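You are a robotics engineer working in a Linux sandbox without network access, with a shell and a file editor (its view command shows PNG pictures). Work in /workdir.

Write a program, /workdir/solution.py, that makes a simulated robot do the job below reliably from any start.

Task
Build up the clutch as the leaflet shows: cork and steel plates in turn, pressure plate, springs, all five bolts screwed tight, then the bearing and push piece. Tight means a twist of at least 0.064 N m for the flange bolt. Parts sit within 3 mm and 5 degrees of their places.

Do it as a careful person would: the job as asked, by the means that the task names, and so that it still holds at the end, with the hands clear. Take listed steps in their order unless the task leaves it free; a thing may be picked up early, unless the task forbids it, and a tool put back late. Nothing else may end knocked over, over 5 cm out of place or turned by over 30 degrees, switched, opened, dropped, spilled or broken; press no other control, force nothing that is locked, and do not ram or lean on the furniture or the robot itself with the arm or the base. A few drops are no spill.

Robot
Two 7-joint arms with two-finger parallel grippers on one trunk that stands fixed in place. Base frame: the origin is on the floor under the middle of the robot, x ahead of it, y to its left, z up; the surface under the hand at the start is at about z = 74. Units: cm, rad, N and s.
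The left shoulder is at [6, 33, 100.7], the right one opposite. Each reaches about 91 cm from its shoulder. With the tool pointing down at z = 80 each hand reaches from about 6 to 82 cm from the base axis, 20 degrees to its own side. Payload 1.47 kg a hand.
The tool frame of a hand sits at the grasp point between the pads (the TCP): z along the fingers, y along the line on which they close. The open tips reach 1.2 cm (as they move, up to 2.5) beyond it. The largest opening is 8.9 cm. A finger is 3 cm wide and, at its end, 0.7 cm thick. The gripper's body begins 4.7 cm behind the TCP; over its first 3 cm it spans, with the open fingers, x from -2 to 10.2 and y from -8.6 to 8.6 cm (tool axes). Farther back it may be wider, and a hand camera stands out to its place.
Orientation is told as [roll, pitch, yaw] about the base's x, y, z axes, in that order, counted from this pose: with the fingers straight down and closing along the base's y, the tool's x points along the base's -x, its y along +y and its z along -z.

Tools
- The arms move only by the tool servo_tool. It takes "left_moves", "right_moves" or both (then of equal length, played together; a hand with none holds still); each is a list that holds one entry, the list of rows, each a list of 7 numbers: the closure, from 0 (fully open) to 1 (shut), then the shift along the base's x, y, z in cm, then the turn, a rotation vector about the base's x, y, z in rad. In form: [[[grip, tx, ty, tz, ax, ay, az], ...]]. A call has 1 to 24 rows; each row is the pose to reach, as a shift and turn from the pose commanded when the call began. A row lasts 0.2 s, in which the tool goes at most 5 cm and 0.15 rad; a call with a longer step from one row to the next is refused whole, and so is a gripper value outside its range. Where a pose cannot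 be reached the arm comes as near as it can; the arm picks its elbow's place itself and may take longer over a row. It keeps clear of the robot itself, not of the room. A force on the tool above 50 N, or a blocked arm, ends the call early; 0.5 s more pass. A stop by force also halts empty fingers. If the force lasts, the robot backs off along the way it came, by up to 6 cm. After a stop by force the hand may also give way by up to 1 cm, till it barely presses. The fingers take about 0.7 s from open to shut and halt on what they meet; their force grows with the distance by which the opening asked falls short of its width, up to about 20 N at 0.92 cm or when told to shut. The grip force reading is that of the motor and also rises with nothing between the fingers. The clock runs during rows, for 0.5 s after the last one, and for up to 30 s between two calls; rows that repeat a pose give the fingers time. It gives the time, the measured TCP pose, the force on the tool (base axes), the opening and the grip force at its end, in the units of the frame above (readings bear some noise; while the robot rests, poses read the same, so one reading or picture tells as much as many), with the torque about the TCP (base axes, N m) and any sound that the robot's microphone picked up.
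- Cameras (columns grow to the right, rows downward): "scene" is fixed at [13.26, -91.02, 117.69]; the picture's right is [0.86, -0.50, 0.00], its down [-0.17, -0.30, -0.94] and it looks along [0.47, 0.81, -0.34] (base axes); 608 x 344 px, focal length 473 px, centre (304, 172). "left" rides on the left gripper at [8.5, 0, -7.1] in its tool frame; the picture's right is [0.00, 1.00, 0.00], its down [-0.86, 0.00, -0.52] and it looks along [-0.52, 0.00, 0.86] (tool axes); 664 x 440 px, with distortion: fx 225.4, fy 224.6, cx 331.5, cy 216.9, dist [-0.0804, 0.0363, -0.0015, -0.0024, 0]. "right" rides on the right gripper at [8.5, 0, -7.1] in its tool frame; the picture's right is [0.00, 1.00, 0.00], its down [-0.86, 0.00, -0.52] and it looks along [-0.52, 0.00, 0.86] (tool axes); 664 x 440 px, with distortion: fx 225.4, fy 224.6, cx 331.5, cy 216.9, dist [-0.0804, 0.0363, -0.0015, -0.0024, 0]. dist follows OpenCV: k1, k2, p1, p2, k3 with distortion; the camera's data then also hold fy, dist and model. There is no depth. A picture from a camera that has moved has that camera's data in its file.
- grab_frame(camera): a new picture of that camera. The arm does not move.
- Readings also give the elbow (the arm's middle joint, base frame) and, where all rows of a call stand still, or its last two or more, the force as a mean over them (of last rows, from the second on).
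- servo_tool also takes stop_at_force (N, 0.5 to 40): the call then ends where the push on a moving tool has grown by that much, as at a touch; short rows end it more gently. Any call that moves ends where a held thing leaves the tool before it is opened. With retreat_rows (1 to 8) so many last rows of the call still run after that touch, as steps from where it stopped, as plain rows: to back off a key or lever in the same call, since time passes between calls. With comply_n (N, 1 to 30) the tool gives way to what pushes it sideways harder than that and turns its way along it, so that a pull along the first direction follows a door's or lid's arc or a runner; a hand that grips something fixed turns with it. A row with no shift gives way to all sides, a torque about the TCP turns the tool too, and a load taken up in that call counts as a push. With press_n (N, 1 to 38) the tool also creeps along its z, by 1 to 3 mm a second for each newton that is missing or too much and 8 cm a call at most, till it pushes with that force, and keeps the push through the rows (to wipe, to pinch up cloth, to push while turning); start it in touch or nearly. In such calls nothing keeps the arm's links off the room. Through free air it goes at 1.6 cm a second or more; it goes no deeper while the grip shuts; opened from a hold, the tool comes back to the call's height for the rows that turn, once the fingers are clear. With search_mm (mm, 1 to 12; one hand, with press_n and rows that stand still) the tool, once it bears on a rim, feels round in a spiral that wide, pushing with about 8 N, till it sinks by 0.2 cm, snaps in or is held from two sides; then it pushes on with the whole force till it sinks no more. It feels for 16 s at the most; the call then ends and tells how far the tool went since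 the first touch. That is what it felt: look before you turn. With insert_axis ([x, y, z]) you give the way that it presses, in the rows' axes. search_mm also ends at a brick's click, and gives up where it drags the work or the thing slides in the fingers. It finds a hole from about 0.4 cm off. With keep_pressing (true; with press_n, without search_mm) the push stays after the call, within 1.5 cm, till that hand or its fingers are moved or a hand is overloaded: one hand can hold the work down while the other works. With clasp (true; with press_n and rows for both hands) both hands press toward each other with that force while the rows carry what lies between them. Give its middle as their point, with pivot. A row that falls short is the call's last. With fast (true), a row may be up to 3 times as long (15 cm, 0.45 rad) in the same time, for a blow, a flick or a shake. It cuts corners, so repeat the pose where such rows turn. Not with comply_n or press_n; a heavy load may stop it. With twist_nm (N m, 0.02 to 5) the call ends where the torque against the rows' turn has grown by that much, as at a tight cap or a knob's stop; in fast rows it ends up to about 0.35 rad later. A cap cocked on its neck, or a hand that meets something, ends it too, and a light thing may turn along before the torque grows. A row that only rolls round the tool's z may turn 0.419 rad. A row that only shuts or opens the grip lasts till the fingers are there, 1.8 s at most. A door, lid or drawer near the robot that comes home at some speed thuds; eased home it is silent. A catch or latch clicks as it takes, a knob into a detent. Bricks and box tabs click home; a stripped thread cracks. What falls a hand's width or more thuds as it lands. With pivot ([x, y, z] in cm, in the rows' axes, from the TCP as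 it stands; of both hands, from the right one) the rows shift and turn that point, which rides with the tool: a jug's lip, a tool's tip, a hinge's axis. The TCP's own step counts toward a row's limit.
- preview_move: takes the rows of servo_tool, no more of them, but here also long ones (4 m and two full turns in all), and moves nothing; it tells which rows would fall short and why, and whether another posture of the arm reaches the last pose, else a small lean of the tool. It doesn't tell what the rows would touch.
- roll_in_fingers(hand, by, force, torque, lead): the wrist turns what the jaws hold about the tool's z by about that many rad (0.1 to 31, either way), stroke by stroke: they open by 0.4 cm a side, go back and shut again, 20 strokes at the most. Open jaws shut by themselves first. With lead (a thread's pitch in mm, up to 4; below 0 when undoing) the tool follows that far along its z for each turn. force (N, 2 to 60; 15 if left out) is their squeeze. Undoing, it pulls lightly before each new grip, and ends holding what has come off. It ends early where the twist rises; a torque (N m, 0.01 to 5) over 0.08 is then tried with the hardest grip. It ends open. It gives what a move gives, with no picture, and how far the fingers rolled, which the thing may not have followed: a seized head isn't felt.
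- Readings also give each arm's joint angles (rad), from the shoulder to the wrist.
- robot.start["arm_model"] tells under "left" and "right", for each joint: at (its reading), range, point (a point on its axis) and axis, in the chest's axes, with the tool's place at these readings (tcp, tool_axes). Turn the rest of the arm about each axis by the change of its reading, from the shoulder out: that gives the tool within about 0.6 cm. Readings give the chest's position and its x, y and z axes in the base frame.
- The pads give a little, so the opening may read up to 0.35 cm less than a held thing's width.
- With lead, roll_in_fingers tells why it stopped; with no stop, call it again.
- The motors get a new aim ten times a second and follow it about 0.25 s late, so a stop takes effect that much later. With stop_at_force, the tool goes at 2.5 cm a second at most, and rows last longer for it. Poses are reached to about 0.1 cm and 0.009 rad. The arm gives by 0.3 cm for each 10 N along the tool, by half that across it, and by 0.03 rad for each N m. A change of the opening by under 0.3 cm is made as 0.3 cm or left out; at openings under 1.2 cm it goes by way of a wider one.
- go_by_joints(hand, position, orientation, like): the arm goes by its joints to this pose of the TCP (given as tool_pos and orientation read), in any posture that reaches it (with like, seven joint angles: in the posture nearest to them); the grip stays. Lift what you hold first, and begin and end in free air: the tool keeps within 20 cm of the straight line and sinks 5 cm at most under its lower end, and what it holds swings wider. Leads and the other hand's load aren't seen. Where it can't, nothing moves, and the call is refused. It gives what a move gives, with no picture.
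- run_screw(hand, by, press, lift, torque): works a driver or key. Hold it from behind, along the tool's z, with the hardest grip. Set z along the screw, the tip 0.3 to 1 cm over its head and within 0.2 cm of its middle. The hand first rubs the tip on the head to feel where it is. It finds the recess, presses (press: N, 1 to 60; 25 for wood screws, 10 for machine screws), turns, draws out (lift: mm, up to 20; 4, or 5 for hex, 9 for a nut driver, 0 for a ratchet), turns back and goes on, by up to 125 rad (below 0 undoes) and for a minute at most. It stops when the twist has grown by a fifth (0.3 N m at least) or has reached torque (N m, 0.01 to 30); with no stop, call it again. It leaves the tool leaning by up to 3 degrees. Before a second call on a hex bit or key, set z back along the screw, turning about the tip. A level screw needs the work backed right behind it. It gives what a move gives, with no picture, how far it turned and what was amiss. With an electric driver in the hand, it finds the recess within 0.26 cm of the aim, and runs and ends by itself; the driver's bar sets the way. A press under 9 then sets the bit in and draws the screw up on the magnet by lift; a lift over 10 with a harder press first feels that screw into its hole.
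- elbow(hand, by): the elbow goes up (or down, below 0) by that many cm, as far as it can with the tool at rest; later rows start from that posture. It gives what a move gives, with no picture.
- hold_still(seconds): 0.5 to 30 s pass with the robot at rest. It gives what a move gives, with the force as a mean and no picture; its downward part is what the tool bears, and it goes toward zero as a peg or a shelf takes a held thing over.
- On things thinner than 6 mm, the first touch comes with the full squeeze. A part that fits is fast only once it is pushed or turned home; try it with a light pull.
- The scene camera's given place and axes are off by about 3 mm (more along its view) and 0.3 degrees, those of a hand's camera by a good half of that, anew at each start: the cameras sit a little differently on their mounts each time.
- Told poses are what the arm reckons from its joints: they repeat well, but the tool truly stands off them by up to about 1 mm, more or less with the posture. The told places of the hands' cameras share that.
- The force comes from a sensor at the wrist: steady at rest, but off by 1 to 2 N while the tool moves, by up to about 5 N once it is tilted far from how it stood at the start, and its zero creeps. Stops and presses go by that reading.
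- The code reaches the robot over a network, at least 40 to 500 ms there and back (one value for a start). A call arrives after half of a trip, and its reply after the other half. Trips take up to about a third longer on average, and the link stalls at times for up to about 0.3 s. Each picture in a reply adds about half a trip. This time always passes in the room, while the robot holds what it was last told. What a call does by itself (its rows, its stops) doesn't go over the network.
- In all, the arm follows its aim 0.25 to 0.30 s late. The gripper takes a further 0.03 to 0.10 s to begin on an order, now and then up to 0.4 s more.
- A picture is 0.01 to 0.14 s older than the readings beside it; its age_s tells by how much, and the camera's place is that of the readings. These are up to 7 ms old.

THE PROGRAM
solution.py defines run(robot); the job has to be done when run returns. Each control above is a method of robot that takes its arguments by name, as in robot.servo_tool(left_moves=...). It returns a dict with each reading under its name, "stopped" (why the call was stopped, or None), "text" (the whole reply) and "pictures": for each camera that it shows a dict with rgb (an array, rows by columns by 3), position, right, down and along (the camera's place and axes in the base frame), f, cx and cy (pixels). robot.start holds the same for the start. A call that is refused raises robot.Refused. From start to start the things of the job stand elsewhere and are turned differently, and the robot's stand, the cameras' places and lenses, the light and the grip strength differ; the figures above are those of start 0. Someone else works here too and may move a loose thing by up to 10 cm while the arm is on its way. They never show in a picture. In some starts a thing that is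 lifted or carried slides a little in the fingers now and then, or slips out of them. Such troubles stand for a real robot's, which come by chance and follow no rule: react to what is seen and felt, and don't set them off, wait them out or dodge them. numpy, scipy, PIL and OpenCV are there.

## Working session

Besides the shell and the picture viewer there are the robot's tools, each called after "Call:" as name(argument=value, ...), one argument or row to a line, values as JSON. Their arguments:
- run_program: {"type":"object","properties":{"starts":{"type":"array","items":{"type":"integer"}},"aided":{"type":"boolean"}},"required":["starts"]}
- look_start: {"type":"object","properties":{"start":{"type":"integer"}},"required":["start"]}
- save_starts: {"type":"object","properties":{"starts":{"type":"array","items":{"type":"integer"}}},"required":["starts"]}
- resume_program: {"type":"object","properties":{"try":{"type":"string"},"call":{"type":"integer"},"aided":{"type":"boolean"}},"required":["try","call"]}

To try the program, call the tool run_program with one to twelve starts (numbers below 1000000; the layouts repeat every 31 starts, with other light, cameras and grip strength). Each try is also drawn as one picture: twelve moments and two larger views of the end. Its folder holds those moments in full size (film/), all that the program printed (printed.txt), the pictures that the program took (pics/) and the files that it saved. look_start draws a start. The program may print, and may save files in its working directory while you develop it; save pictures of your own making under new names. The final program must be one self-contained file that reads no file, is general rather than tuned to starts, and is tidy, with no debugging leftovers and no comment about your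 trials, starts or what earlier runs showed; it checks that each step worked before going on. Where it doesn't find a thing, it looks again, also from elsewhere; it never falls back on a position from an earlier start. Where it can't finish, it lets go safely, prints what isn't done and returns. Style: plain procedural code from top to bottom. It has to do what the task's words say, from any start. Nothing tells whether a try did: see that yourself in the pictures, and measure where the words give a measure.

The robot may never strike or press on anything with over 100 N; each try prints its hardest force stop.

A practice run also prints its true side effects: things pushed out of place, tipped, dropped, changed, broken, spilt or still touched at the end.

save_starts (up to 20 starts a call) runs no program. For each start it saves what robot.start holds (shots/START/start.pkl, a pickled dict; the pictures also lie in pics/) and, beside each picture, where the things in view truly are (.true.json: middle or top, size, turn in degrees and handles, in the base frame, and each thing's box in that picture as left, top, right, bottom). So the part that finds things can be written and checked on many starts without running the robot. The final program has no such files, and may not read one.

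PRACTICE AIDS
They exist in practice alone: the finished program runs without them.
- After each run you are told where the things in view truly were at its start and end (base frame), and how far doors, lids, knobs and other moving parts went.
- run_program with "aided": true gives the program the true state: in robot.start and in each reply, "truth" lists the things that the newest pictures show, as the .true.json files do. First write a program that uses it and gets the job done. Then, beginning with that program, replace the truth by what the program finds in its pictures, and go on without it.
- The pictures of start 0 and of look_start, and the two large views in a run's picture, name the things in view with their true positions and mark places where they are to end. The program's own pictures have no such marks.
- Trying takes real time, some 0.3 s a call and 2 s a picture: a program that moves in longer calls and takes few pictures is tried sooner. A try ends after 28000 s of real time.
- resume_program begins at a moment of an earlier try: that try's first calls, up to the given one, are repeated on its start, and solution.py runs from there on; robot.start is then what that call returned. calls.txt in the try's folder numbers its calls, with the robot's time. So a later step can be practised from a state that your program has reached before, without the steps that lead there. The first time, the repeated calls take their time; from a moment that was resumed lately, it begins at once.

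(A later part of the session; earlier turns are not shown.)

```bash
cd /workdir; cat dev/a_motion.py dev/b_views.py
```

```text
import pickle, sys, zlib  #D
from functools import lru_cache
from itertools import combinations, product
from types import SimpleNamespace as Record

import cv2
import numpy as np
from scipy.ndimage import gaussian_filter1d
from scipy.optimize import least_squares, linear_sum_assignment
from scipy.spatial.transform import Rotation

# Lengths are in cm, angles in rad, forces in N.
PI = np.pi
UP = np.array([0., 0., 1.])
POINTING_DOWN = np.diag([-1., 1., -1.])
SIDE = {'left': 1, 'right': -1}
OTHER = {'left': 'right', 'right': 'left'}
WIDEST = 8.88
CAMERA_AT = np.array([8.5, 0., -7.1])
CAMERA_LOOKS = np.array([-.52, 0., .854])

world = Record()
def log(*a):  #D
    open('log.txt', 'a').write('%.0f ' % world.readings.get('time', 0) + ' '.join(str(np.round(x, 2).tolist()) if isinstance(x, (np.ndarray, float)) else str(x) for x in a) + '\n')  #D


class Setback(Exception):
    """A step has not worked out; the job looks again and has another go."""


# ---------------------------------------------------------------- geometry

def norm(v):
    return np.linalg.norm(v, axis=-1)


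def unit(v):
    return v / np.maximum(norm(v), 1e-9)[..., None]


def turn(vector):
    return cv2.Rodrigues(np.asarray(vector, float))[0]


def turn_z(angle):
    return turn(UP * angle)


def turn_vector(R):
    return Rotation.from_matrix(R).as_rotvec()


def angle_between(R, Q):
    return np.arccos(np.clip(((R * Q).sum() - 1) / 2, -1, 1))


def turn_onto(a, b):
    """The shortest turn that takes direction a to direction b."""
    across = np.cross(a, b)
    return turn(unit(across) * np.arctan2(norm(across), a @ b) if norm(across) > 1e-9 else [PI * (a @ b < 0), 0, 0])


def polar(angle, radius=1.):
    return np.stack([radius * np.cos(angle), radius * np.sin(angle), 0. * angle], -1)


def heading(v):
    return np.arctan2(v[..., 1], v[..., 0])


def wrap(angle, period=2 * PI):
    return (angle + period / 2) % period - period / 2


def level(v):
    return v * [1, 1, 0]


def frame(x, z):
    """Axes (as columns) with the given z and with x as near to the given one as can be."""
    z = unit(np.asarray(z, float))
    y = unit(np.cross(z, x))
    return np.stack([np.cross(y, z), y, z], -1)


# ---------------------------------------------------------------- arms

def call(control, **arguments):
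    reply = getattr(world.robot, control)(**arguments)
    world.readings.update(reply)
    if reply.get('stopped'): log('   stopped:', reply['stopped'][:100])  #D
    if 'heard' in reply['text']: log('   HEARD', [l for l in reply['text'].split('\n') if 'heard' in l])  #D
    return reply


def pose(hand):
    angles = world.readings[hand + '_orientation']
    return world.readings[hand + '_tool_pos'] - world.offset[hand], Rotation.from_euler('xyz', angles).as_matrix() @ POINTING_DOWN


def gap(hand):
    return world.readings[hand + '_finger_gap']


def joints(hand):
    return np.array(world.readings[hand + '_joint angles'])


def tip_reach(opening):
    """How far the finger tips stand beyond the TCP."""
    return np.interp(opening, [0, 1.8, 3.6, 5.3, 7, 8.9], [2.48, 2.54, 2.48, 2.28, 1.9, 1.26])


def shoulder(hand):
    return np.array(world.arms[hand]['point'][0]) + world.chest


def straight_down(hand, place):
    """Tool axes that point down, with the camera on the side away from the shoulder."""
    return turn_z(heading(place - shoulder(hand)) + PI) @ POINTING_DOWN


def forward_kinematics(hand, q):
    arm = world.arms[hand]
    R, shift, points, axes = np.eye(3), world.chest, [], []
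    for point, axis, angle in zip(arm['point'], arm['axis'], q - arm['at']):
        points.append(R @ point + shift)
        axes.append(R @ axis)
        step = turn(axes[-1] * angle)
        R, shift = step @ R, step @ (shift - points[-1]) + points[-1]
    return R @ arm['tcp'] + shift, R @ np.transpose(arm['tool_axes']), np.array(points), np.array(axes)


def posture(hand, p, R):
    """Elbow-up joint angles for a tool pose, or None where the arm does not reach it with ease."""
    if norm(p - 20 * R[:, 2] - shoulder(hand)) > 73:
        return None
    q = np.array([-SIDE[hand] * heading(p - shoulder(hand)), .4, 0, 1.6, 0, 1.2, 0])
    _, Q, _, axes = forward_kinematics(hand, q)
    rest = Q.T @ R
    q[6] = np.arctan2(rest[1, 0] - rest[0, 1], rest[0, 0] + rest[1, 1]) * np.sign(axes[6] @ Q[:, 2])
    share = np.array([1, 1, .1, 1, 1, 1, 1])
    for _ in range(30):
        x, Q, points, axes = forward_kinematics(hand, q)
        error = np.r_[(p - x) / 30, turn_vector(R @ Q.T)]
        if norm(error) < 1e-3:
            low, high = np.transpose(world.arms[hand]['range'])
            margin = np.array([.1, .1, .1, .6, .1, .1, .3])
            return q if (q > low + margin).all() and (q < high - np.minimum(margin, .3)).all() else None
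        J = np.vstack([np.cross(axes, x - points).T / 30, axes.T]) * share
        step = J.T @ np.linalg.solve(J @ J.T + 1e-4 * np.eye(6), error) * share
        q = q + step * min(1, .4 / max(abs(step).max(), 1e-9))
        q[6] = wrap(q[6])
    return None


def follow(hand, poses, **options):
    """Plays a list of tool poses, one a row or more if it is far, in as few calls as the limits allow."""
    longest = 3 if options.get('fast') else 1
    while True:
        (p0, R0), rows = pose(hand), []
        p, R = p0, R0
        while poses and len(rows) < 24 and angle_between(R, R0) < 2.6:
            shift, swing = poses[0][0] - p, turn_vector(poses[0][1] @ R.T)
            count = np.ceil(max(norm(shift) / 4.8, norm(swing) / .135, 1e-6) / longest)
            p, R, poses = p + shift / count, turn(swing / count) @ R, poses[int(count == 1):]
            rows.append([world.closure[hand], *map(float, p - p0), *map(float, turn_vector(R @ R0.T))])
        reply = call('servo_tool', **{hand + '_moves': [rows]}, **options)
        if reply['stopped'] or not poses or norm(pose(hand)[0] - p) > 3 or angle_between(pose(hand)[1], R) > .3:
            return reply


def move(hand, p=None, R=None, opening=None, step=4., rest=0, **options):
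    """A straight move of the tool, with the fingers going to an opening on the way."""
    p0, R0 = pose(hand)
    shift = np.zeros(3) if p is None else p - p0
    swing = np.zeros(3) if R is None else turn_vector(R @ R0.T)
    if opening is not None:
        world.closure[hand] = float(np.clip(1 - opening / WIDEST, 0, 1))
    count = int(max(1, np.ceil(norm(shift) / step), np.ceil(norm(swing) / .13)))
    shares = [*np.linspace(0, 1, count + 1)[1:], *[1.] * rest]
    return follow(hand, [(p0 + s * shift, turn(s * swing) @ R0) for s in shares], **options)


def settle(hand, p, R, within=.05):
    """Works off what the arm has left of a move."""
    for _ in range(4):
        p0, R0 = pose(hand)
        swing = turn_vector(R @ R0.T)
        if norm(p - p0) < within and norm(swing) < .008:
            break
        gain = 1 if norm(p - p0) > .3 else .65
        move(hand, p0 + gain * (p - p0), turn(gain * swing) @ R0)


def go_by_joints(hand, p, R):
    angles = Rotation.from_matrix(R @ POINTING_DOWN).as_euler('xyz')
    q = posture(hand, p, R)
    try:
        call('go_by_joints', hand=hand, position=p.tolist(), orientation=angles.tolist(),
             like=(joints(hand) if q is None else q).tolist())
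    except world.robot.Refused:
        log('   REFUSED go_by_joints', hand, p)  #D
        return False
    return True


def swing_path(hand, p, R, pace):
    """Tool poses on a straight line to p, turning as the joints would, so that the wrist does not wind up."""
    (p0, R0), q0, q1 = pose(hand), joints(hand), posture(hand, p, R)
    if q1 is None:
        raise Setback('a place is out of reach')
    shares = np.linspace(0, 1, 25)
    turns = [R0, *(forward_kinematics(hand, q0 + s * (q1 - q0))[1] for s in shares[1:-1]), R]
    if angle_between(R0, R) < .5 and abs(q1[6] - q0[6]) < 2:
        turns = [turn(s * turn_vector(R @ R0.T)) @ R0 for s in shares]
    steps = [turn_vector(b @ a.T) for a, b in zip(turns, turns[1:])]
    count = int(np.ceil(max(norm(p - p0) / 3.3, 24 * norm(np.array(steps)).max() / .115) / pace)) + 1
    path = []
    for s in np.linspace(0, 1, count + 1)[1:]:
        s = (s + s * s * (3 - 2 * s)) / 2
        k = min(int(24 * s), 23)
        path.append((p0 + s * (p - p0), turn((24 * s - k) * steps[k]) @ turns[k]))
    return path


# ---------------------------------------------------------------- pictures

# Each material's log(R/G) and log(B/G) against the bench mat's, and their spreads.
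MATERIALS = {'mat': (0, 0, .065, .065), 'grey': (.29, .1, .085, .11), 'blue': (-.15, .6, .17, .16),
             'wood': (.56, -.24, .12, .09), 'red': (1., .08, .22, .13)}

# The hand as boxes in tool axes: x from and to, y from and to, z from and to.
# A finger's y counts from its pad and its z from its tip.
FINGER_BOXES = [(-1.5, 1.5, 0, .7, -4.7, 0), (-.95, .95, .7, 1.35, -4.7, -1.3), (-1., 1., 0, 2.6, -6.5, -3.6)]


def corners(box):
    return np.array([[x, y, z] for x in box[:2] for y in box[2:4] for z in box[4:]], float)


def on_finger(points, sign, opening):
    return (points + [0, opening / 2, tip_reach(opening)]) * [1, sign, 1]


def aim(view, correction):
    """Places a view's camera: where it is told to be, plus a shift and a turn in its own axes."""
    told = np.array([view.told[axis] for axis in ('right', 'down', 'along')]).T
    view.origin = view.told['position'] - world.offset[view.hand] + told @ correction[:3]
    view.axes = told @ turn(correction[3:])


def project(view, points):
    local = (points - view.origin) @ view.axes
    x, y = (local[..., k] / np.maximum(local[..., 2], .5) for k in (0, 1))
    k1, k2, p1, p2, k3 = view.told['dist']
    r = np.minimum(x * x + y * y, 4)
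    gain = 1 + r * (k1 + r * (k2 + r * k3))
    u = view.told['f'] * (x * gain + 2 * p1 * x * y + p2 * (r + 2 * x * x)) + view.told['cx']
    v = view.told['fy'] * (y * gain + p1 * (r + 2 * y * y) + 2 * p2 * x * y) + view.told['cy']
    return np.stack([u, np.where(local[..., 2] > .5, v, -999)], -1)


def sample(image, pixels):
    """The image's values at the pixels; zero outside of it."""
    grid = pixels.reshape(-1, pixels.shape[-2], 2).astype(np.float32)
    values = cv2.remap(image, grid, None, cv2.INTER_LINEAR)
    return values.reshape(*pixels.shape[:-1], *image.shape[2:]).astype(np.float32)


def paint_hull(view, mask, points):
    pixels = project(view, points)
    if (pixels[:, 1] > -999).all():
        cv2.fillConvexPoly(mask, cv2.convexHull(np.round(pixels * 8).astype(np.int32)), 1, shift=3)


def make_view(hand, picture, tool, opening):
    """A picture with its camera, the pixels that the hand leaves free, and each material's share of every pixel."""
    view = Record(hand=hand, rgb=picture['rgb'], told={k: v for k, v in picture.items() if k != 'rgb'}, tool=tool)
    aim(view, world.correction[hand])
    hidden = np.zeros(view.rgb.shape[:2], np.uint8)
    hidden[364:] = 1
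    for box in FINGER_BOXES:
        for sign in (-1, 1):
            paint_hull(view, hidden, on_finger(corners(box), sign, opening) @ tool[1].T + tool[0])
    view.free = 1 - cv2.dilate(hidden, np.ones((5, 5), np.uint8))
    rgb = cv2.GaussianBlur(view.rgb.astype(np.float32), (0, 0), .8) + 4
    red, blue, light = np.log(rgb[..., 0] / rgb[..., 1]), np.log(rgb[..., 2] / rgb[..., 1]), rgb.mean(2)
    greenish = (red < -.15) & (blue < .08) & (view.free > 0)
    if greenish.sum() > 3000:
        world.mat_colour[hand] = [np.median(x[greenish]) for x in (red, blue, light)]
    red0, blue0, light0 = world.mat_colour[hand]
    noise = (1.5 / light) ** 2
    odds = {name: np.exp(-.5 * np.minimum((red - red0 - a) ** 2 / (sa * sa + noise) + (blue - blue0 - b) ** 2 / (sb * sb + noise), 80))
            for name, (a, b, sa, sb) in MATERIALS.items()}
    total = sum(odds.values())
    view.share = {name: (255 * odd / total).astype(np.uint8) for name, odd in odds.items()}
    view.share['dark'] = (cv2.add(view.share['grey'], view.share['mat']) * np.clip(3 - 2 * light / light0, 0, 1)).astype(np.uint8)
    return view
```

```bash
cd /workdir; sed -n 1,300p dev/c_find.py
```

```text
# ---------------------------------------------------------------- the things and their shapes

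BENCH = 74.
BASE_TOP, WOOD_TOP, RACK_FLOOR = 74.8, 75.4, 74.5
WALL_TOP, POST_TOP = 80.7, 82.57
POST_CIRCLE = 2.85

# Coaxial cylinders (radius, from, to) about a thing's middle; its axis points up once it is fitted.
SHAPES = {'cork': [(6.45, -.15, .15)], 'steel': [(5.85, -.1, .1)], 'plate': [(5.8, -1.6, .2), (1.6, .2, 1.6)],
          'spring': [(.78, -1.6, 1.6)], 'bolt': [(.66, .1, 1.1), (.9, -.1, .1), (.28, -1.1, -.1)],
          'bearing': [(1.3, -.5, .5)], 'push piece': [(.8, 0, 1.2), (.48, -1.2, 0)],
          'basket': [(7.35, 1, 3.8), (6.55, 3.8, 6.75)], 'post': [(.5, -2, .08)], 'base screw': [(.7, 0, .6)]}
RINGS = ('cork', 'steel')
SMALL = ('spring', 'bearing', 'bolt', 'push piece')
HEADED = ('bolt', 'push piece')
LYING_TILT = {'spring': PI / 2, 'bearing': PI / 2, 'bolt': 1.885, 'push piece': PI / 2}
REPEATS = {'cork': 8, 'steel': 12, 'plate': 5}
BORE = {'cork': 4.7, 'steel': 4.35}
WALL = {'cork': (4.73, 5.89), 'steel': (4.68, 5.8)}


def thing(kind, centre, axis=UP, yaw=0.):
    return Record(kind=kind, centre=np.array(centre, float), axis=unit(np.array(axis, float)), yaw=yaw, fit=1., rivals={})


def attitude(part):
    """A thing's axes: x toward a tab, tooth or hole, z along its axis."""
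    return turn_onto(UP, part.axis) @ turn_z(part.yaw)


def circle(radius, count, z=0.):
    return polar(np.arange(count) * 2 * PI / count, radius) + UP * z


def hulls(part, grow=0.):
    """Convex pieces that make up a thing, each as points."""
    if part.kind in RINGS:
        outer, low, high = SHAPES[part.kind][0]
        rims = np.stack([circle(r, 24, z) for r in (BORE[part.kind] - grow, outer + grow) for z in (low, high)], 1)
        pieces = np.concatenate([rims, np.roll(rims, 1, 0)], 1)
    else:
        pieces = np.array([np.r_[circle(r + grow, 20, low - grow), circle(r + grow, 20, high + grow)]
                           for r, low, high in SHAPES[part.kind]])
    return pieces @ attitude(part).T + part.centre


def painted(view, parts, grow=0.):
    mask = np.zeros(view.free.shape, np.uint8)
    for part in parts:
        for piece in hulls(part, grow):
            paint_hull(view, mask, piece)
    return mask


def fixtures():
    """The basket with all that is fitted to it."""
    basket = world.basket
    screws = circle(9.9, 4, BASE_TOP - BENCH) @ turn_z(basket.yaw + PI / 4).T + basket.centre
    return [basket] + [thing('base screw', p) for p in screws] + [thing('post', p) for p in posts()] + world.fitted


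def posts(centre=None):
    basket = world.basket
    return circle(POST_CIRCLE, 5) @ turn_z(basket.yaw).T + level(basket.centre if centre is None else centre) + UP * POST_TOP


# ---------------------------------------------------------------- maps of the bench from several pictures

CELL = .25


def map_points(z):
    return np.dstack([*np.mgrid[24:100:CELL, -76:72:CELL], np.full((int(76 / CELL), int(148 / CELL)), z)])


def cell_of(points):
    index = np.round((points[..., :2] - [24, -76]) / CELL).astype(int)
    return index[..., 0].clip(0, int(76 / CELL) - 1), index[..., 1].clip(0, int(148 / CELL) - 1)


def bench_map(views, images, masks, points):
    """The mean of one image per view over points, near views counting most, and the number of views behind it."""
    total, weight, count = np.zeros(points.shape[:2]), 1e-9, np.zeros(points.shape[:2])
    for view, image, mask in zip(views, images, masks):
        pixels = project(view, points)
        distance = norm(points - view.origin)
        seen = (sample(mask, pixels) > .5) & (distance < 1.75 * (view.origin[2] - BENCH))
        total, weight, count = total + seen * sample(image, pixels) / 255 / distance ** 2, weight + seen / distance ** 2, count + seen
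    return (total / weight).astype(np.float32), count


def band_mean(image, inner, outer):
    reach = int(outer / CELL) + 1
    radius = np.hypot(*np.mgrid[-reach:reach + 1, -reach:reach + 1]) * CELL
    kernel = ((radius >= inner) & (radius <= outer)).astype(np.float32)
    return cv2.filter2D(image, -1, kernel / kernel.sum())


def peaks(score, points, least, apart, most):
    score, found = score.copy(), []
    while len(found) < most and score.max() > least:
        best = np.unravel_index(score.argmax(), score.shape)
        found.append((float(score[best]), points[best]))
        score[norm(level(points - points[best])) < apart] = 0
    return found


def find_basket(views):
    """The basket by its square red base, or None."""
    points = map_points(BASE_TOP)
    red, mat = (bench_map(views, [v.share[name] for v in views], [v.free for v in views], points)[0] for name in ('red', 'mat'))
    offsets = np.dstack(np.mgrid[-11:11.1:CELL, -11:11.1:CELL])
    best = (0, None)
    for yaw in np.arange(-PI / 4, PI / 4, PI / 36):
        square = abs(offsets @ turn_z(yaw)[:2, :2]).max(2)
        inside, around = (square < 8.5) & (norm(offsets) > 7.5), (square > 8.5) & (square < 10)
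        score = cv2.filter2D(red - mat, -1, inside / inside.sum()) - cv2.filter2D(red, -1, around / around.sum())
        for value, p in peaks(score, points, .15, 10, 1):
            best = max(best, (value, thing('basket', level(p) + UP * BENCH, yaw=yaw)), key=lambda b: b[0])
    return best[1]


def bore_contrast(view, places):
    """How much each place looks like a post's top: a light rim round a dark bore."""
    light = np.log(view.rgb.mean(2, dtype=np.float32) + 15)
    rim, bore = (sample(light, project(view, places[..., None, :] + circle(r, 10))) for r in (.38, .19))
    seen = sample(view.free, project(view, places[..., None, :] + circle(.5, 4))).min(-1)
    return np.tanh(rim - bore).mean(-1) * seen


def sight_posts(view, reach, which=range(5)):
    """Where one picture shows the tops of the posts: their numbers and places."""
    places = posts()[list(which)]
    for half, together in ((reach, True), (.1, False)):
        steps = np.linspace(-half, half, 2 * int(max(half / .06, 8)) + 1)
        shifts = np.stack([*np.meshgrid(steps, steps), np.zeros((len(steps),) * 2)], -1).reshape(-1, 3)
        score = bore_contrast(view, places[:, None] + shifts)
        places = places + shifts[score.sum(0).argmax() if together else score.argmax(1)]
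    clear = score.max(1) > .15
    return np.array(which)[clear], places[clear]


def calibrate(hand, views):
    """Finds the basket exactly, and with it how this hand's camera sits on its mount."""
    start, yaw = world.basket.centre.copy(), world.basket.yaw
    sightings = [(view, *sight_posts(view, 1.2)) for view in views]
    sightings = [(view, numbers, project(view, places)) for view, numbers, places in sightings if len(numbers) > 3]
    if len(sightings) < 2:
        return False

    def misfit(x):
        world.basket.centre, world.basket.yaw = start + [*x[6:8], 0], yaw + x[8]
        errors = [x[:3] / [.12, .12, .25], x[3:6] / .003]
        for view, numbers, pixels in sightings:
            aim(view, x[:6])
            errors.append((project(view, posts()[numbers]) - pixels).ravel() / .3)
        return np.concatenate(errors)

    result = least_squares(misfit, np.zeros(9), loss='soft_l1', x_scale=[1, 1, 1, .03, .03, .03, 1, 1, .1])
    good = np.median(abs(misfit(result.x))) < 1.5
    log('calibrate', hand, result.x[:3], result.x[3:6] * 57.3, world.basket.centre, world.basket.yaw * 57.3, np.median(abs(misfit(result.x))), len(sightings))  #D
    if good:
        world.correction[hand] = result.x[:6]
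    else:
        world.basket.centre, world.basket.yaw = start, yaw
    return good


# ---------------------------------------------------------------- rings and pressure plate, by their edges

def outline(kind):
    """Points on a flat thing's edges, their outward directions, and their heights where they face the camera."""
    count = REPEATS[kind]
    if kind == 'plate':
        rim, hole = circle(1, 60), circle(1, 14)
        holes = (circle(POST_CIRCLE, count, .2)[:, None] + .82 * hole).reshape(-1, 3)
        points = np.r_[5.8 * rim + .2 * UP, 1.6 * rim[::3] + 1.6 * UP, holes]
        return points, np.r_[rim, rim[::3], -np.tile(hole, (count, 1))], np.r_[np.full(80, np.nan), holes[:, 2]]
    bore, outside_radius = WALL[kind]
    root, end, half = (outside_radius, 6.42, .55) if kind == 'cork' else (bore, 4.32, .35)
    rim = circle(1, 96)
    plain = abs(wrap(heading(rim), 2 * PI / count)) * root > half + .15
    outer, inner = rim[plain | (root < 5)], rim[plain | (root > 5)]
    tab = np.array([[end, -.4 * half, 0], [end, .4 * half, 0]]
                   + [[root + f * (end - root), sign * half, 0] for sign in (-1, 1) for f in (.4, .55, .7)])
    outward = np.array([[np.sign(end - root), 0, 0]] * 2 + [[0, sign, 0] for sign in (-1, 1) for _ in range(3)])
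    turns = [turn_z(2 * PI * k / count).T for k in range(count)]
    points = np.vstack([outside_radius * outer, bore * inner, *(tab @ R for R in turns)])
    _, low, high = SHAPES[kind][0]
    return points + high * UP, np.vstack([outer, -inner, *(outward @ R for R in turns)]), np.full(len(points), low)


def trace_edges(view, mask, kind, centre, R, reach):
    """The picture's edges near those of a flat thing: model points, pixels, directions across, and weights."""
    points, outward, facing_height = outline(kind)
    facing = (unit(view.origin - points @ R.T - centre) * (outward @ R.T)).sum(1) > 0
    points[facing, 2] = facing_height[facing]
    points, outward = points[np.isfinite(points[:, 2])], outward[np.isfinite(points[:, 2])]
    pixels = project(view, points @ R.T + centre)
    along = unit(project(view, (points + .02 * np.cross(UP, outward)) @ R.T + centre) - pixels)
    across = along[:, ::-1] * [1, -1]
    steps = np.arange(-reach - 2, reach + 2.01, .25)
    line = pixels[:, None] + steps[:, None] * across[:, None]
    profile = sum(sample(view.rgb, line + k * along[:, None]) for k in (-.8, 0, .8)) / 3
    slope = 4 * norm(gaussian_filter1d(profile, 2.4, axis=1, order=1))
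    crest = (slope >= np.roll(slope, 1, 1)) & (slope > np.roll(slope, -1, 1)) & (abs(steps) <= reach)
    score = crest * np.sqrt(slope) * np.exp(-.5 * (steps / reach) ** 2)
    best = score.argmax(1).clip(1, len(steps) - 2)
    before, at, after = (slope[np.arange(len(best)), best + k] for k in (-1, 0, 1))
    offset = steps[best] + .25 * np.clip(.5 * (before - after) / np.minimum(before - 2 * at + after, -1e-6), -1, 1)
    seen = sample(mask, line).min(1) > .5
    weight = np.minimum(at / 6, 1) * (score.max(1) > 0)
    return points[seen], (pixels + offset[:, None] * across)[seen], across[seen], weight[seen]


def strongest(views, masks, kind, centres, turns):
    """Of many poses of a flat thing, the number of the one whose outline falls on the strongest edges."""
    points, outward, _ = outline(kind)
    total, count = 0, 10
    for view, mask in zip(views, masks):
        inner, outer = (project(view, (points + side * outward) @ np.swapaxes(turns, -1, -2) + centres[..., None, :]) for side in (-.14, .14))
        seen = sample(mask, inner) * sample(mask, outer)
        total = total + (seen * np.minimum(norm(sample(view.rgb, inner) - sample(view.rgb, outer)), 40) ** .5).sum(1)
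        count = count + seen.sum(1)
    return np.argmax(total / count)


def search_flat(views, masks, part, reach):
    """Shifts and turns a flat thing to where it roughly fits."""
    centres = part.centre + np.dstack([*np.mgrid[-1:1:15j, -1:1:15j], np.zeros((15, 15))]).reshape(-1, 3) * reach
    part.centre = centres[strongest(views, masks, part.kind, centres, attitude(part))]
    yaws = part.yaw + np.arange(-15, 15) / 15 * PI / REPEATS[part.kind]
    part.yaw = yaws[strongest(views, masks, part.kind, part.centre, turn_onto(UP, part.axis) @ [turn_z(yaw) for yaw in yaws])]


def set_attitude(part, R):
    part.axis, part.yaw = R[:, 2], 0.
    part.yaw = heading(attitude(part).T @ R[:, 0])


def fit_flat(views, part, others=()):
    """Moves a ring or the plate onto the edges that the pictures show; its fit is the share of them found."""
    masks = [view.free * (1 - painted(view, others, .15)) for view in views]
    search_flat(views, masks, part, .8)
    for reach in (4, 3, 2, 1.5):
        if reach > 2:
            search_flat(views, masks, part, .2)
        centre, R = part.centre, attitude(part)
        edges = [(view, *trace_edges(view, mask, part.kind, centre, R, reach)) for view, mask in zip(views, masks)]
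        if sum(len(edge[4]) for edge in edges) < 40:
            part.fit = 0.
            return part
        weight = np.concatenate([edge[4] for edge in edges])

        def distances(x):
            return np.concatenate([((project(view, points @ (turn(x[3:]) @ R).T + centre + x[:3]) - pixels) * across).sum(1)
                                   for view, points, pixels, across, _ in edges])

        x = least_squares(lambda x: np.r_[weight * distances(x), x[:3], 8 * x[3:]], np.zeros(6), loss='cauchy',
                          f_scale=reach / 4, x_scale=[1, 1, 1, .2, .2, .2], max_nfev=12).x
        part.centre = centre + x[:3]
        set_attitude(part, turn(x[3:]) @ R)
        part.fit = float(np.mean((abs(distances(x)) < .8) & (weight > .3)))
    return part


def views_of(views, point, most):
    """The nearest of the views that show a place."""
    shown = [view for view in views if sample(view.free, project(view, point + circle(1.5, 8))).mean() > .6]
    return sorted(shown, key=lambda view: norm(view.origin - point))[:most]


def find_flat(views):
    """The loose rings and the pressure plate."""
    points = map_points(WOOD_TOP + .1)
    masks = [view.free * (1 - painted(view, fixtures())) for view in views]
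    mat, grey, wood = (bench_map(views, [v.share[name] for v in views], masks, points)[0] for name in ('mat', 'grey', 'wood'))
    grey_band, grey_inside, grey_outside = (band_mean(grey, *band) for band in ((4.9, 5.7), (2, 4.1), (6.4, 7.2)))
    scores = {'steel': grey_band - grey_inside - grey_outside,
              'plate': np.minimum(grey_band, grey_inside) - 2 * grey_outside,
              'cork': band_mean(wood, 4.9, 5.7) + np.minimum(grey_band, .3) - 1.5 * band_mean(mat, 4.9, 5.7)
              - 1 + np.minimum(band_mean(mat, 3.7, 4.4) + band_mean(mat, 6.5, 7.2), .8)}
    found = []
    for value, kind, centre in sorted(((value, kind, centre) for kind, score in scores.items()
                                       for value, centre in peaks(score, points, .3, 4, 6)), key=lambda c: -c[0]):
        if all(norm(centre - other.centre) > 4 for other in found) and norm(level(centre - world.basket.centre)) > 8:
            part = fit_flat(views_of(views, centre, 3), thing(kind, centre), fixtures())
            if part.fit + value > 1.05 and part.fit > .55 and abs(part.centre[1] - world.basket.centre[1]) < 62:
                found.append(part)
    return found


def resting_poses(kind, terrain):
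    """For a grid of places on the bench, the middle and the axis that a flat thing would have if it came to rest there."""
    axes = np.vstack([UP, *(circle(np.sin(tilt), 16, np.cos(tilt)) for tilt in (.07, .14, .22, .31, .41, .52, .64, .78))])
    underside = np.r_[circle(5.7, 32, -.5), circle(3.4, 16, -1.6)] if kind == 'plate' else circle(5.3, 48, SHAPES[kind][0][1])
    padded, (rows, columns) = np.pad(terrain, 30, mode='edge'), terrain.shape
    levels = []
```

```bash
cd /workdir; sed -n 300,600p dev/c_find.py
```

```text
    levels = []
    for axis in axes:
        points = underside @ turn_onto(UP, axis).T
        cells = np.round(points[:, :2] / CELL).astype(int) + 30
        levels.append(np.max([padded[i:i + rows:2, j:j + columns:2] - np.float32(z) for (i, j), z in zip(cells, points[:, 2])], 0))
    return map_points(0)[::2, ::2] + UP * np.min(levels, 0)[..., None], axes[np.argmin(levels, 0)]


def find_fallen(views, kind, known):
    """A ring or the plate that lies anyhow, on other things or on the basket, or None."""
    centres, axes = resting_poses(kind, heights(fixtures() + known))
    x = unit(np.cross([0, 1, 0], axes))
    spokes = x[..., None, :] * circle(1, 24)[:, :1] + np.cross(axes, x)[..., None, :] * circle(1, 24)[:, 1:2]
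    total, count = np.zeros(centres.shape[:2]), np.zeros(centres.shape[:2]) + 12
    for view in views:
        near = norm(centres - view.origin) < 1.5 * (view.origin[2] - BENCH)
        inner, wall, outer = (project(view, centres[near, None] + radius * spokes[near]) for radius in (4., 5.3, 6.5))
        contrast = [norm(sample(view.rgb, wall) - sample(view.rgb, side)) for side in ((outer,) if kind == 'plate' else (inner, outer))]
        colour = sample(view.share['grey'], wall) + (kind == 'cork') * sample(view.share['wood'], wall)
        seen = sample(view.free * (1 - painted(view, known)), wall)
        total[near] += (seen * colour / 255 * np.minimum(np.min(contrast, 0) / 25 + .2, 1)).sum(1)
        count[near] += sample(view.free, wall).sum(1)
    seeds = peaks(total / count * (centres[..., 2] < POST_TOP + 3), centres, .2, 1.6, 8)
    seeds = [thing(kind, p, axes[tuple(k // 2 for k in cell_of(p))]) for _, p in seeds] + [thing(kind, world.basket.centre + UP * 6.7)]
    found = [fit_flat(views_of(views, seed.centre, 3), seed) for seed in seeds]
    found = [part for part in found if part.fit > .6 and all(norm(part.centre - other.centre) > 1.5 for other in known)]
    return max(found, key=lambda part: part.fit, default=None)


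# ---------------------------------------------------------------- heights over the bench

def find_rack(views, ring, flat):
    """The middle and the direction of the rack where a ring lies or lay, or None."""
    masks = [view.free * (1 - painted(view, flat + fixtures(), .3)) for view in views]
    offsets = np.dstack([*np.mgrid[-6:6.01:.15, -6:6.01:.15], np.zeros((81, 81))])
    wood, count = bench_map(views, [v.share['wood'] for v in views], masks, level(ring.centre) + UP * (WOOD_TOP - .3) + offsets)
    seen = (count > 0) & (norm(offsets) < 7.2)
    if not .3 * seen.sum() < wood[seen].sum() < .8 * seen.sum():
        return None
    angles, shifts = np.arange(0, PI, PI / 120), np.arange(-1.5, 1.51, .1)
    sideways = offsets[seen] @ polar(angles + PI / 2).T
    score = np.array([(wood[seen] - .5) @ (abs(sideways - shift) < 3.25) for shift in shifts])
    shift, angle = np.unravel_index(score.argmax(), score.shape)
    return Record(centre=level(ring.centre) + polar(angles[angle] + PI / 2, shifts[shift]), yaw=angles[angle])


def raise_to(heights, part, grow=0.):
    for piece in hulls(part, grow):
        low, high = cell_of(piece.min(0) - CELL), cell_of(piece.max(0) + CELL)
        patch = heights[low[0]:high[0] + 1, low[1]:high[1] + 1]
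        mask = np.zeros(patch.shape, np.uint8)
        cells = (piece[:, 1::-1] - [-76, 24]) / CELL - low[::-1]
        cv2.fillConvexPoly(mask, cv2.convexHull(np.round(cells * 8).astype(np.int32)), 1, shift=3)
        np.maximum(patch, mask * np.float32(piece[:, 2].max() - grow), out=patch)


def heights(parts):
    """The ground's heights with these things on it."""
    result = world.ground.copy()
    for part in parts:
        raise_to(result, part)
    return result


def disc(radius):
    return cv2.getStructuringElement(cv2.MORPH_ELLIPSE, (2 * int(radius) + 1,) * 2)


def opened(mask, size):
    return cv2.morphologyEx(mask.astype(np.uint8), cv2.MORPH_OPEN, disc(size / CELL / 2)) > 0


def closed(mask, size):
    return ~opened(~mask, size)


def map_ground(views, flat):
    """The heights of all that stays on the bench: wood, racks, the basket's base, and tall things like the leaflet."""
    points = map_points(BENCH)
    masks = [view.free * (1 - painted(view, flat + fixtures(), .2)) for view in views]
    wood = bench_map(views, [v.share['wood'] for v in views], masks, map_points(WOOD_TOP - .2))[0] > .5
    shares, counts = zip(*(bench_map([view], [view.share['mat']], [view.free], points) for view in views))
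    world.mat = mat = (np.max(shares, 0) > .6) | world.mat & (np.sum(counts, 0) < 2)
    boards = opened(closed(wood, 3), 9)
    ground = np.where(opened(wood, .5) | boards, WOOD_TOP, BENCH).astype(np.float32)
    outlines = cv2.findContours(cv2.erode((boards & ~closed(mat, 1)).astype(np.uint8), disc(.75 / CELL)), cv2.RETR_EXTERNAL, cv2.CHAIN_APPROX_NONE)[0]
    world.boards = [map_points(WOOD_TOP)[line[:, 0, 1], line[:, 0, 0]] for line in outlines if cv2.contourArea(line) * CELL ** 2 > 100]
    for rack in world.racks:
        along, across = np.moveaxis(abs((points - rack.centre) @ turn_z(rack.yaw))[..., :2], -1, 0)
        ground[(along < 7.5) & (across < 3.25)] = WOOD_TOP
        ground[(along < 8.5) & (across < 2.3) & (ground > BENCH)] = RACK_FLOOR
    ground[abs((points - world.basket.centre) @ turn_z(world.basket.yaw)).max(2) < 8.55] = BASE_TOP
    known = ground.copy()
    for part in flat:
        raise_to(known, part, 1.)
    strange = closed(opened(~mat & (known == BENCH), 3), 14) & ~mat & (np.cumsum(opened(mat, 3), 0) > 0)
    depth = np.cumsum(strange, 0)
    depth -= np.maximum.accumulate(depth * ~strange, 0)
    world.ground = np.where(strange, BENCH + np.minimum(1 + 2.4 * CELL * depth, 24), ground).astype(np.float32)
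    world.free_mat = mat & (ground == BENCH)
    world.bench = cv2.erode((closed(opened(mat, 1) | (known > BENCH), 6) & ~strange).astype(np.uint8), disc(.75 / CELL)) > 0


# ---------------------------------------------------------------- small parts, by their silhouettes

def evidence(view, kind, others):
    """How much of each pixel has the colour of a kind of part, and the pixels that can tell."""
    alike = [part for part in others if kind != 'spring' or part.kind in ('spring', 'basket', 'post', 'plate')]
    mask = view.free * (1 - painted(view, alike, .12))
    if kind == 'spring':
        return cv2.morphologyEx(view.share['blue'], cv2.MORPH_CLOSE, disc(3)), mask
    base, board = np.zeros_like(mask), np.zeros_like(mask)
    paint_hull(view, base, corners((-8.8, 8.8, -8.8, 8.8, 0, BASE_TOP - BENCH)) @ turn_z(world.basket.yaw).T + world.basket.centre)
    for points in world.boards:
        paint_hull(view, board, points)
    mat, wood, red = (cv2.dilate(view.share[name], disc(2)) for name in ('mat', 'wood', 'red'))
    seams = np.maximum(np.minimum(mat * (1 - board), np.maximum(wood, red * base)), np.minimum(wood, red * base))
    seal = view.share['red'] * (1 - base)
    metal = cv2.add(view.share['grey'], cv2.add(seal, view.share['mat'] * board))
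    metal = cv2.morphologyEx(cv2.subtract(metal, seams), cv2.MORPH_OPEN, disc(1))
    if kind == 'bearing':
        metal = np.maximum(metal, cv2.morphologyEx(metal * mask, cv2.MORPH_CLOSE, disc(4)) * base)
        mask = np.maximum(mask, cv2.dilate(opened(seal > 200, .5).astype(np.uint8), disc(2)) * view.free)
    return metal, mask


def plain_behind(points, rays):
    """Whether rays through these points end on the bench, rather than on the leaflet or beyond the edge."""
    return world.bench[cell_of(points + rays * (BENCH - points[..., 2:]) / np.minimum(rays[..., 2:], -.1))]


def rays_round(views, part, others):
    """For each view its origin, rays through the space round a part, and what they see; and the rays' spacing."""
    reach = .9 + max(np.hypot(r, max(-low, high)) for r, low, high in SHAPES[part.kind])
    grid = np.dstack(np.mgrid[-1:1:35j, -1:1:35j]).reshape(-1, 2) * reach
    grid, bundles = grid[norm(grid) <= reach], []
    for view in views:
        points = part.centre + grid @ frame(view.axes[:, 0], part.centre - view.origin)[:, :2].T
        image, mask = evidence(view, part.kind, others)
        pixels, rays = project(view, points), unit(points - view.origin)
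        values = sample(image, pixels) / 255
        seen = (sample(mask, pixels) > .5) & (plain_behind(points, rays) | (values < .5) | (part.kind == 'spring'))
        bundles.append((view.origin, rays[seen].astype(np.float32), values[seen]))
    return bundles, reach / 17


def outside(shape, centres, axes, origin, rays):
    """How far each ray passes outside of a shape's silhouette, for many poses at once."""
    offset, axes = (centres - origin).astype(np.float32), axes.astype(np.float32)
    cos, depth = axes @ rays.T, offset @ rays.T
    sin = np.sqrt(np.maximum(1 - cos * cos, 1e-4))
    along = (cos * depth - (offset * axes).sum(1)[:, None]) / sin
    across = np.maximum((offset * offset).sum(1)[:, None] - depth * depth - along * along, 1e-6)
    squash, distance = np.maximum(cos * cos, .01), np.inf
    for radius, low, high in shape:
        beyond = abs(along - sin * (low + high) / 2) - sin * (high - low) / 2
        ends = np.maximum(beyond, 0) ** 2 / squash
        size = np.sqrt(ends + across)
        edge = (size - radius) * size / np.sqrt(ends / squash + across)
        distance = np.minimum(distance, np.maximum(edge, beyond - radius * np.sqrt(squash)))
    return distance


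def lowest(shape, centres, axes):
    sin = norm(axes[..., :2])
    return centres[..., 2] + np.min([end * axes[..., 2] - r * sin for r, low, high in shape for end in (low, high)], 0)


def match_silhouettes(bundles, spacing, shape, centre, axes, prior):
    """Gauss-Newton steps from several axes at once. Returns the best one's cost, centre, axis and overlap."""
    seen = np.concatenate([bundle[2] for bundle in bundles])

    def distances(centres, axes):
        return np.hstack([outside(shape, centres, axes, origin, rays) for origin, rays, _ in bundles])

    def misfit(sizes, axes, softness):
        cover = .5 - .5 * np.tanh((distances(sizes[:, :3], axes) - sizes[:, 3:]) / (2 * softness))
        return np.hstack([(cover - seen) * spacing * 8, prior(sizes[:, :3], axes), 8 * sizes[:, 3:]])

    sizes, nudge = np.tile([*centre, 0], (len(axes), 1)), np.vstack([np.zeros(6), .02 * np.eye(6)])
    for softness, keep in zip((.2, .2, .15, .12, .1, .08, .06, .06, .06, .06), (16, 12, 8, 5, 4, 3, 2, 2, 1, 1)):
        across = np.array([frame([.6, .7, .4], axis)[:, :2].T for axis in axes])
        errors = misfit((sizes[:, None] + nudge[:, :4]).reshape(-1, 4),
                        unit(axes[:, None] + nudge[:, 4:] @ across).reshape(-1, 3), softness).reshape(len(axes), 7, -1)
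        slopes, costs = (errors[:, 1:] - errors[:, :1]) / .02, (errors[:, 0] ** 2).sum(1)
        steps = np.linalg.solve(slopes @ slopes.transpose(0, 2, 1) + 2 * np.eye(6), -slopes @ errors[:, 0, :, None])[..., 0]
        steps, best = steps.clip(-.4, .4), np.argsort(costs)[:keep]
        sizes, axes = (sizes + steps[:, :4])[best], unit(axes + (steps[:, None, 4:] @ across)[:, 0])[best]
    return costs.min(), sizes[0, :3], axes[0], overlap(bundles, spacing, shape, sizes[0, :3], axes[0], sizes[0, 3].clip(-.12, .12))


def overlap(bundles, spacing, shape, centre, axis, grow=0.):
    """The share that a shape's silhouettes and what is seen there have in common."""
    seen = np.concatenate([values for _, _, values in bundles])
    distance = np.concatenate([outside(shape, centre[None], axis[None], origin, rays)[0] for origin, rays, _ in bundles]) - grow
    return float(seen[distance < 0].sum() / (np.maximum(distance < 0, seen)[distance < 1.].sum() + .3 / spacing ** 2))


def on_basket(part, within=7.3):
    return norm(level(part.centre - world.basket.centre)) < within


def socketed(part):
    """Whether a bolt or the push piece stands in a hole of the holder."""
    return part.kind in HEADED and part.axis[2] > .99 and part.centre[2] < world.ground[cell_of(part.centre)] + .6


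def fit_small(views, part, others):
    """Moves a loose small part onto its silhouettes, preferring the attitudes in which it would rest."""
    bundles, spacing = rays_round(views, part, others)
    shape, start = SHAPES[part.kind], part.centre
    around = heights(others)[cell_of(start + np.array([circle(r, 16) for r in (0, .4, .8, 1.2, 1.6, 2.)]))]
    floor, may_lean = around[:4].min(), np.ptp(around) > .15
    standing, lying = UP[None], polar(np.arange(8) * PI / 4)
    tilts = [(None, np.vstack([part.axis, unit(lying), unit(lying[::2] + UP), unit(lying[::2] - UP)])), (0., standing)]
    tilts += [(LYING_TILT[part.kind], lying)] + [(PI, -standing)] * (part.kind in HEADED)
    results = []
    for tilt, axes in tilts:
        in_hole = tilt == 0 and part.kind in HEADED and np.median(around[:3]) > WOOD_TOP - .1
        shown = shape[:-1] if in_hole else shape

        def prior(centres, axes):
            lean = 0 * axes if tilt is None else axes - unit(level(axes)) * np.sin(tilt) - UP * np.cos(tilt)
            sunk = np.minimum(lowest(shown, centres, axes) - floor + .05, 0)
            return np.hstack([.7 * (centres - start), 30 * lean, 12 * sunk[:, None]])

        cost, *found = match_silhouettes(bundles, spacing, shown, start, axes, prior)
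        results.append((cost if tilt is not None else cost * 1.3 + 2 if may_lean else cost * 2 + 5, *found))
    world.results = results  #D
    _, part.centre, part.axis, part.fit = min(results, key=lambda result: result[0])
    afloat = lowest(shape, part.centre, part.axis) - min(around.max(), 99 if on_basket(part) else WOOD_TOP + .4)
    part.fit -= .3 * max(afloat - .4, 0)
    if part.kind not in HEADED and part.axis[2] < 0:
        part.axis = -part.axis
    if part.axis[2] > .997:
        resting = np.array([np.median(around[:2]), around[:3].max()]) - [[shape[-1][1]], [shape[-2 % len(shape)][1]]]
        miss = min((resting - part.centre[2]).ravel(), key=abs)
        part.centre, part.axis = part.centre + UP * miss * (abs(miss) < .5), UP
    return part


def blobs(views, kind, others, points, most):
    """Places where the views agree on a small patch of a kind's colour."""
    images, masks = zip(*(evidence(view, kind, others) for view in views))
    score, where = np.zeros(points.shape[:2], np.float32), points.copy()
    for height in (.7, 1.4, 2.1, 2.8):
        share, count = bench_map(views, images, masks, points + UP * height)
        layer = (band_mean(share, 0, .6) - .7 * band_mean(share, 2, 2.8)) * np.minimum(.6 + .2 * count, 1) + .001 * height
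        where[layer > score] = (points + UP * height)[layer > score]
        score = np.maximum(score, layer)
    return peaks(score * world.bench[cell_of(points)], where, .4, 1.6, most)


def tint(views, part, name, radius):
    """The share of a material round a part's middle, as most views show it."""
    spots = [part.centre + .45 * part.axis + circle(radius, 12) @ frame(view.axes[:, 0], part.centre - view.origin).T for view in views]
    return float(np.median([sample(view.share[name], project(view, p)).mean() / 255 for view, p in zip(views, spots)]))


def identify(views, centre, kinds, others):
    """The small part of one of these kinds that best explains a patch."""
    parts = [fit_small(views, thing(kind, centre), others) for kind in kinds]
    for part in parts:
        part.rivals, part.dark = dict(zip(kinds, parts)), tint(views, part, 'dark', .3)
        part.fit += {'bolt': -.25 * max(part.dark - .5, 0), 'push piece': -.25 * max(.7 - part.dark, 0), 'spring': 0,
                     'bearing': .1 * min(tint(views, part, 'red', .85), .5) - .05}[part.kind]
    world.candidates = parts  #D
    return max(parts, key=lambda part: part.fit)


def find_small(views, others, points):
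    """The loose small parts over some points of the bench."""
    found = []
    for kinds in (('spring',), ('bolt', 'push piece', 'bearing')):
        for value, centre in blobs(views, kinds[0], others + found, points, 14):
            near = views_of(views, centre, 4)
            if near and all(norm(centre - other.centre) > 1.2 for other in found):
                part = identify(near, centre, kinds, others + found)
                apart = all(norm(part.centre - other.centre) > 1.1 for other in found)
                if part.fit > .5 and apart and not (on_basket(part) and part.centre[2] < 77.9):
                    found.append(part)
    return found


def sort_out(parts):
    """Names the small parts so that they match, as well as they can, those that the job still needs."""
    needed = [kind for kind in world.to_fit if kind in SMALL]
    scores = np.array([[part.rivals[kind].fit if kind in part.rivals else 0 for kind in needed] for part in parts])
    parts = list(parts)
    for row, column in zip(*linear_sum_assignment(-scores.reshape(len(parts), len(needed)))):
        if scores[row, column] > .35:
            parts[row] = parts[row].rivals[needed[column]]
    return parts
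```

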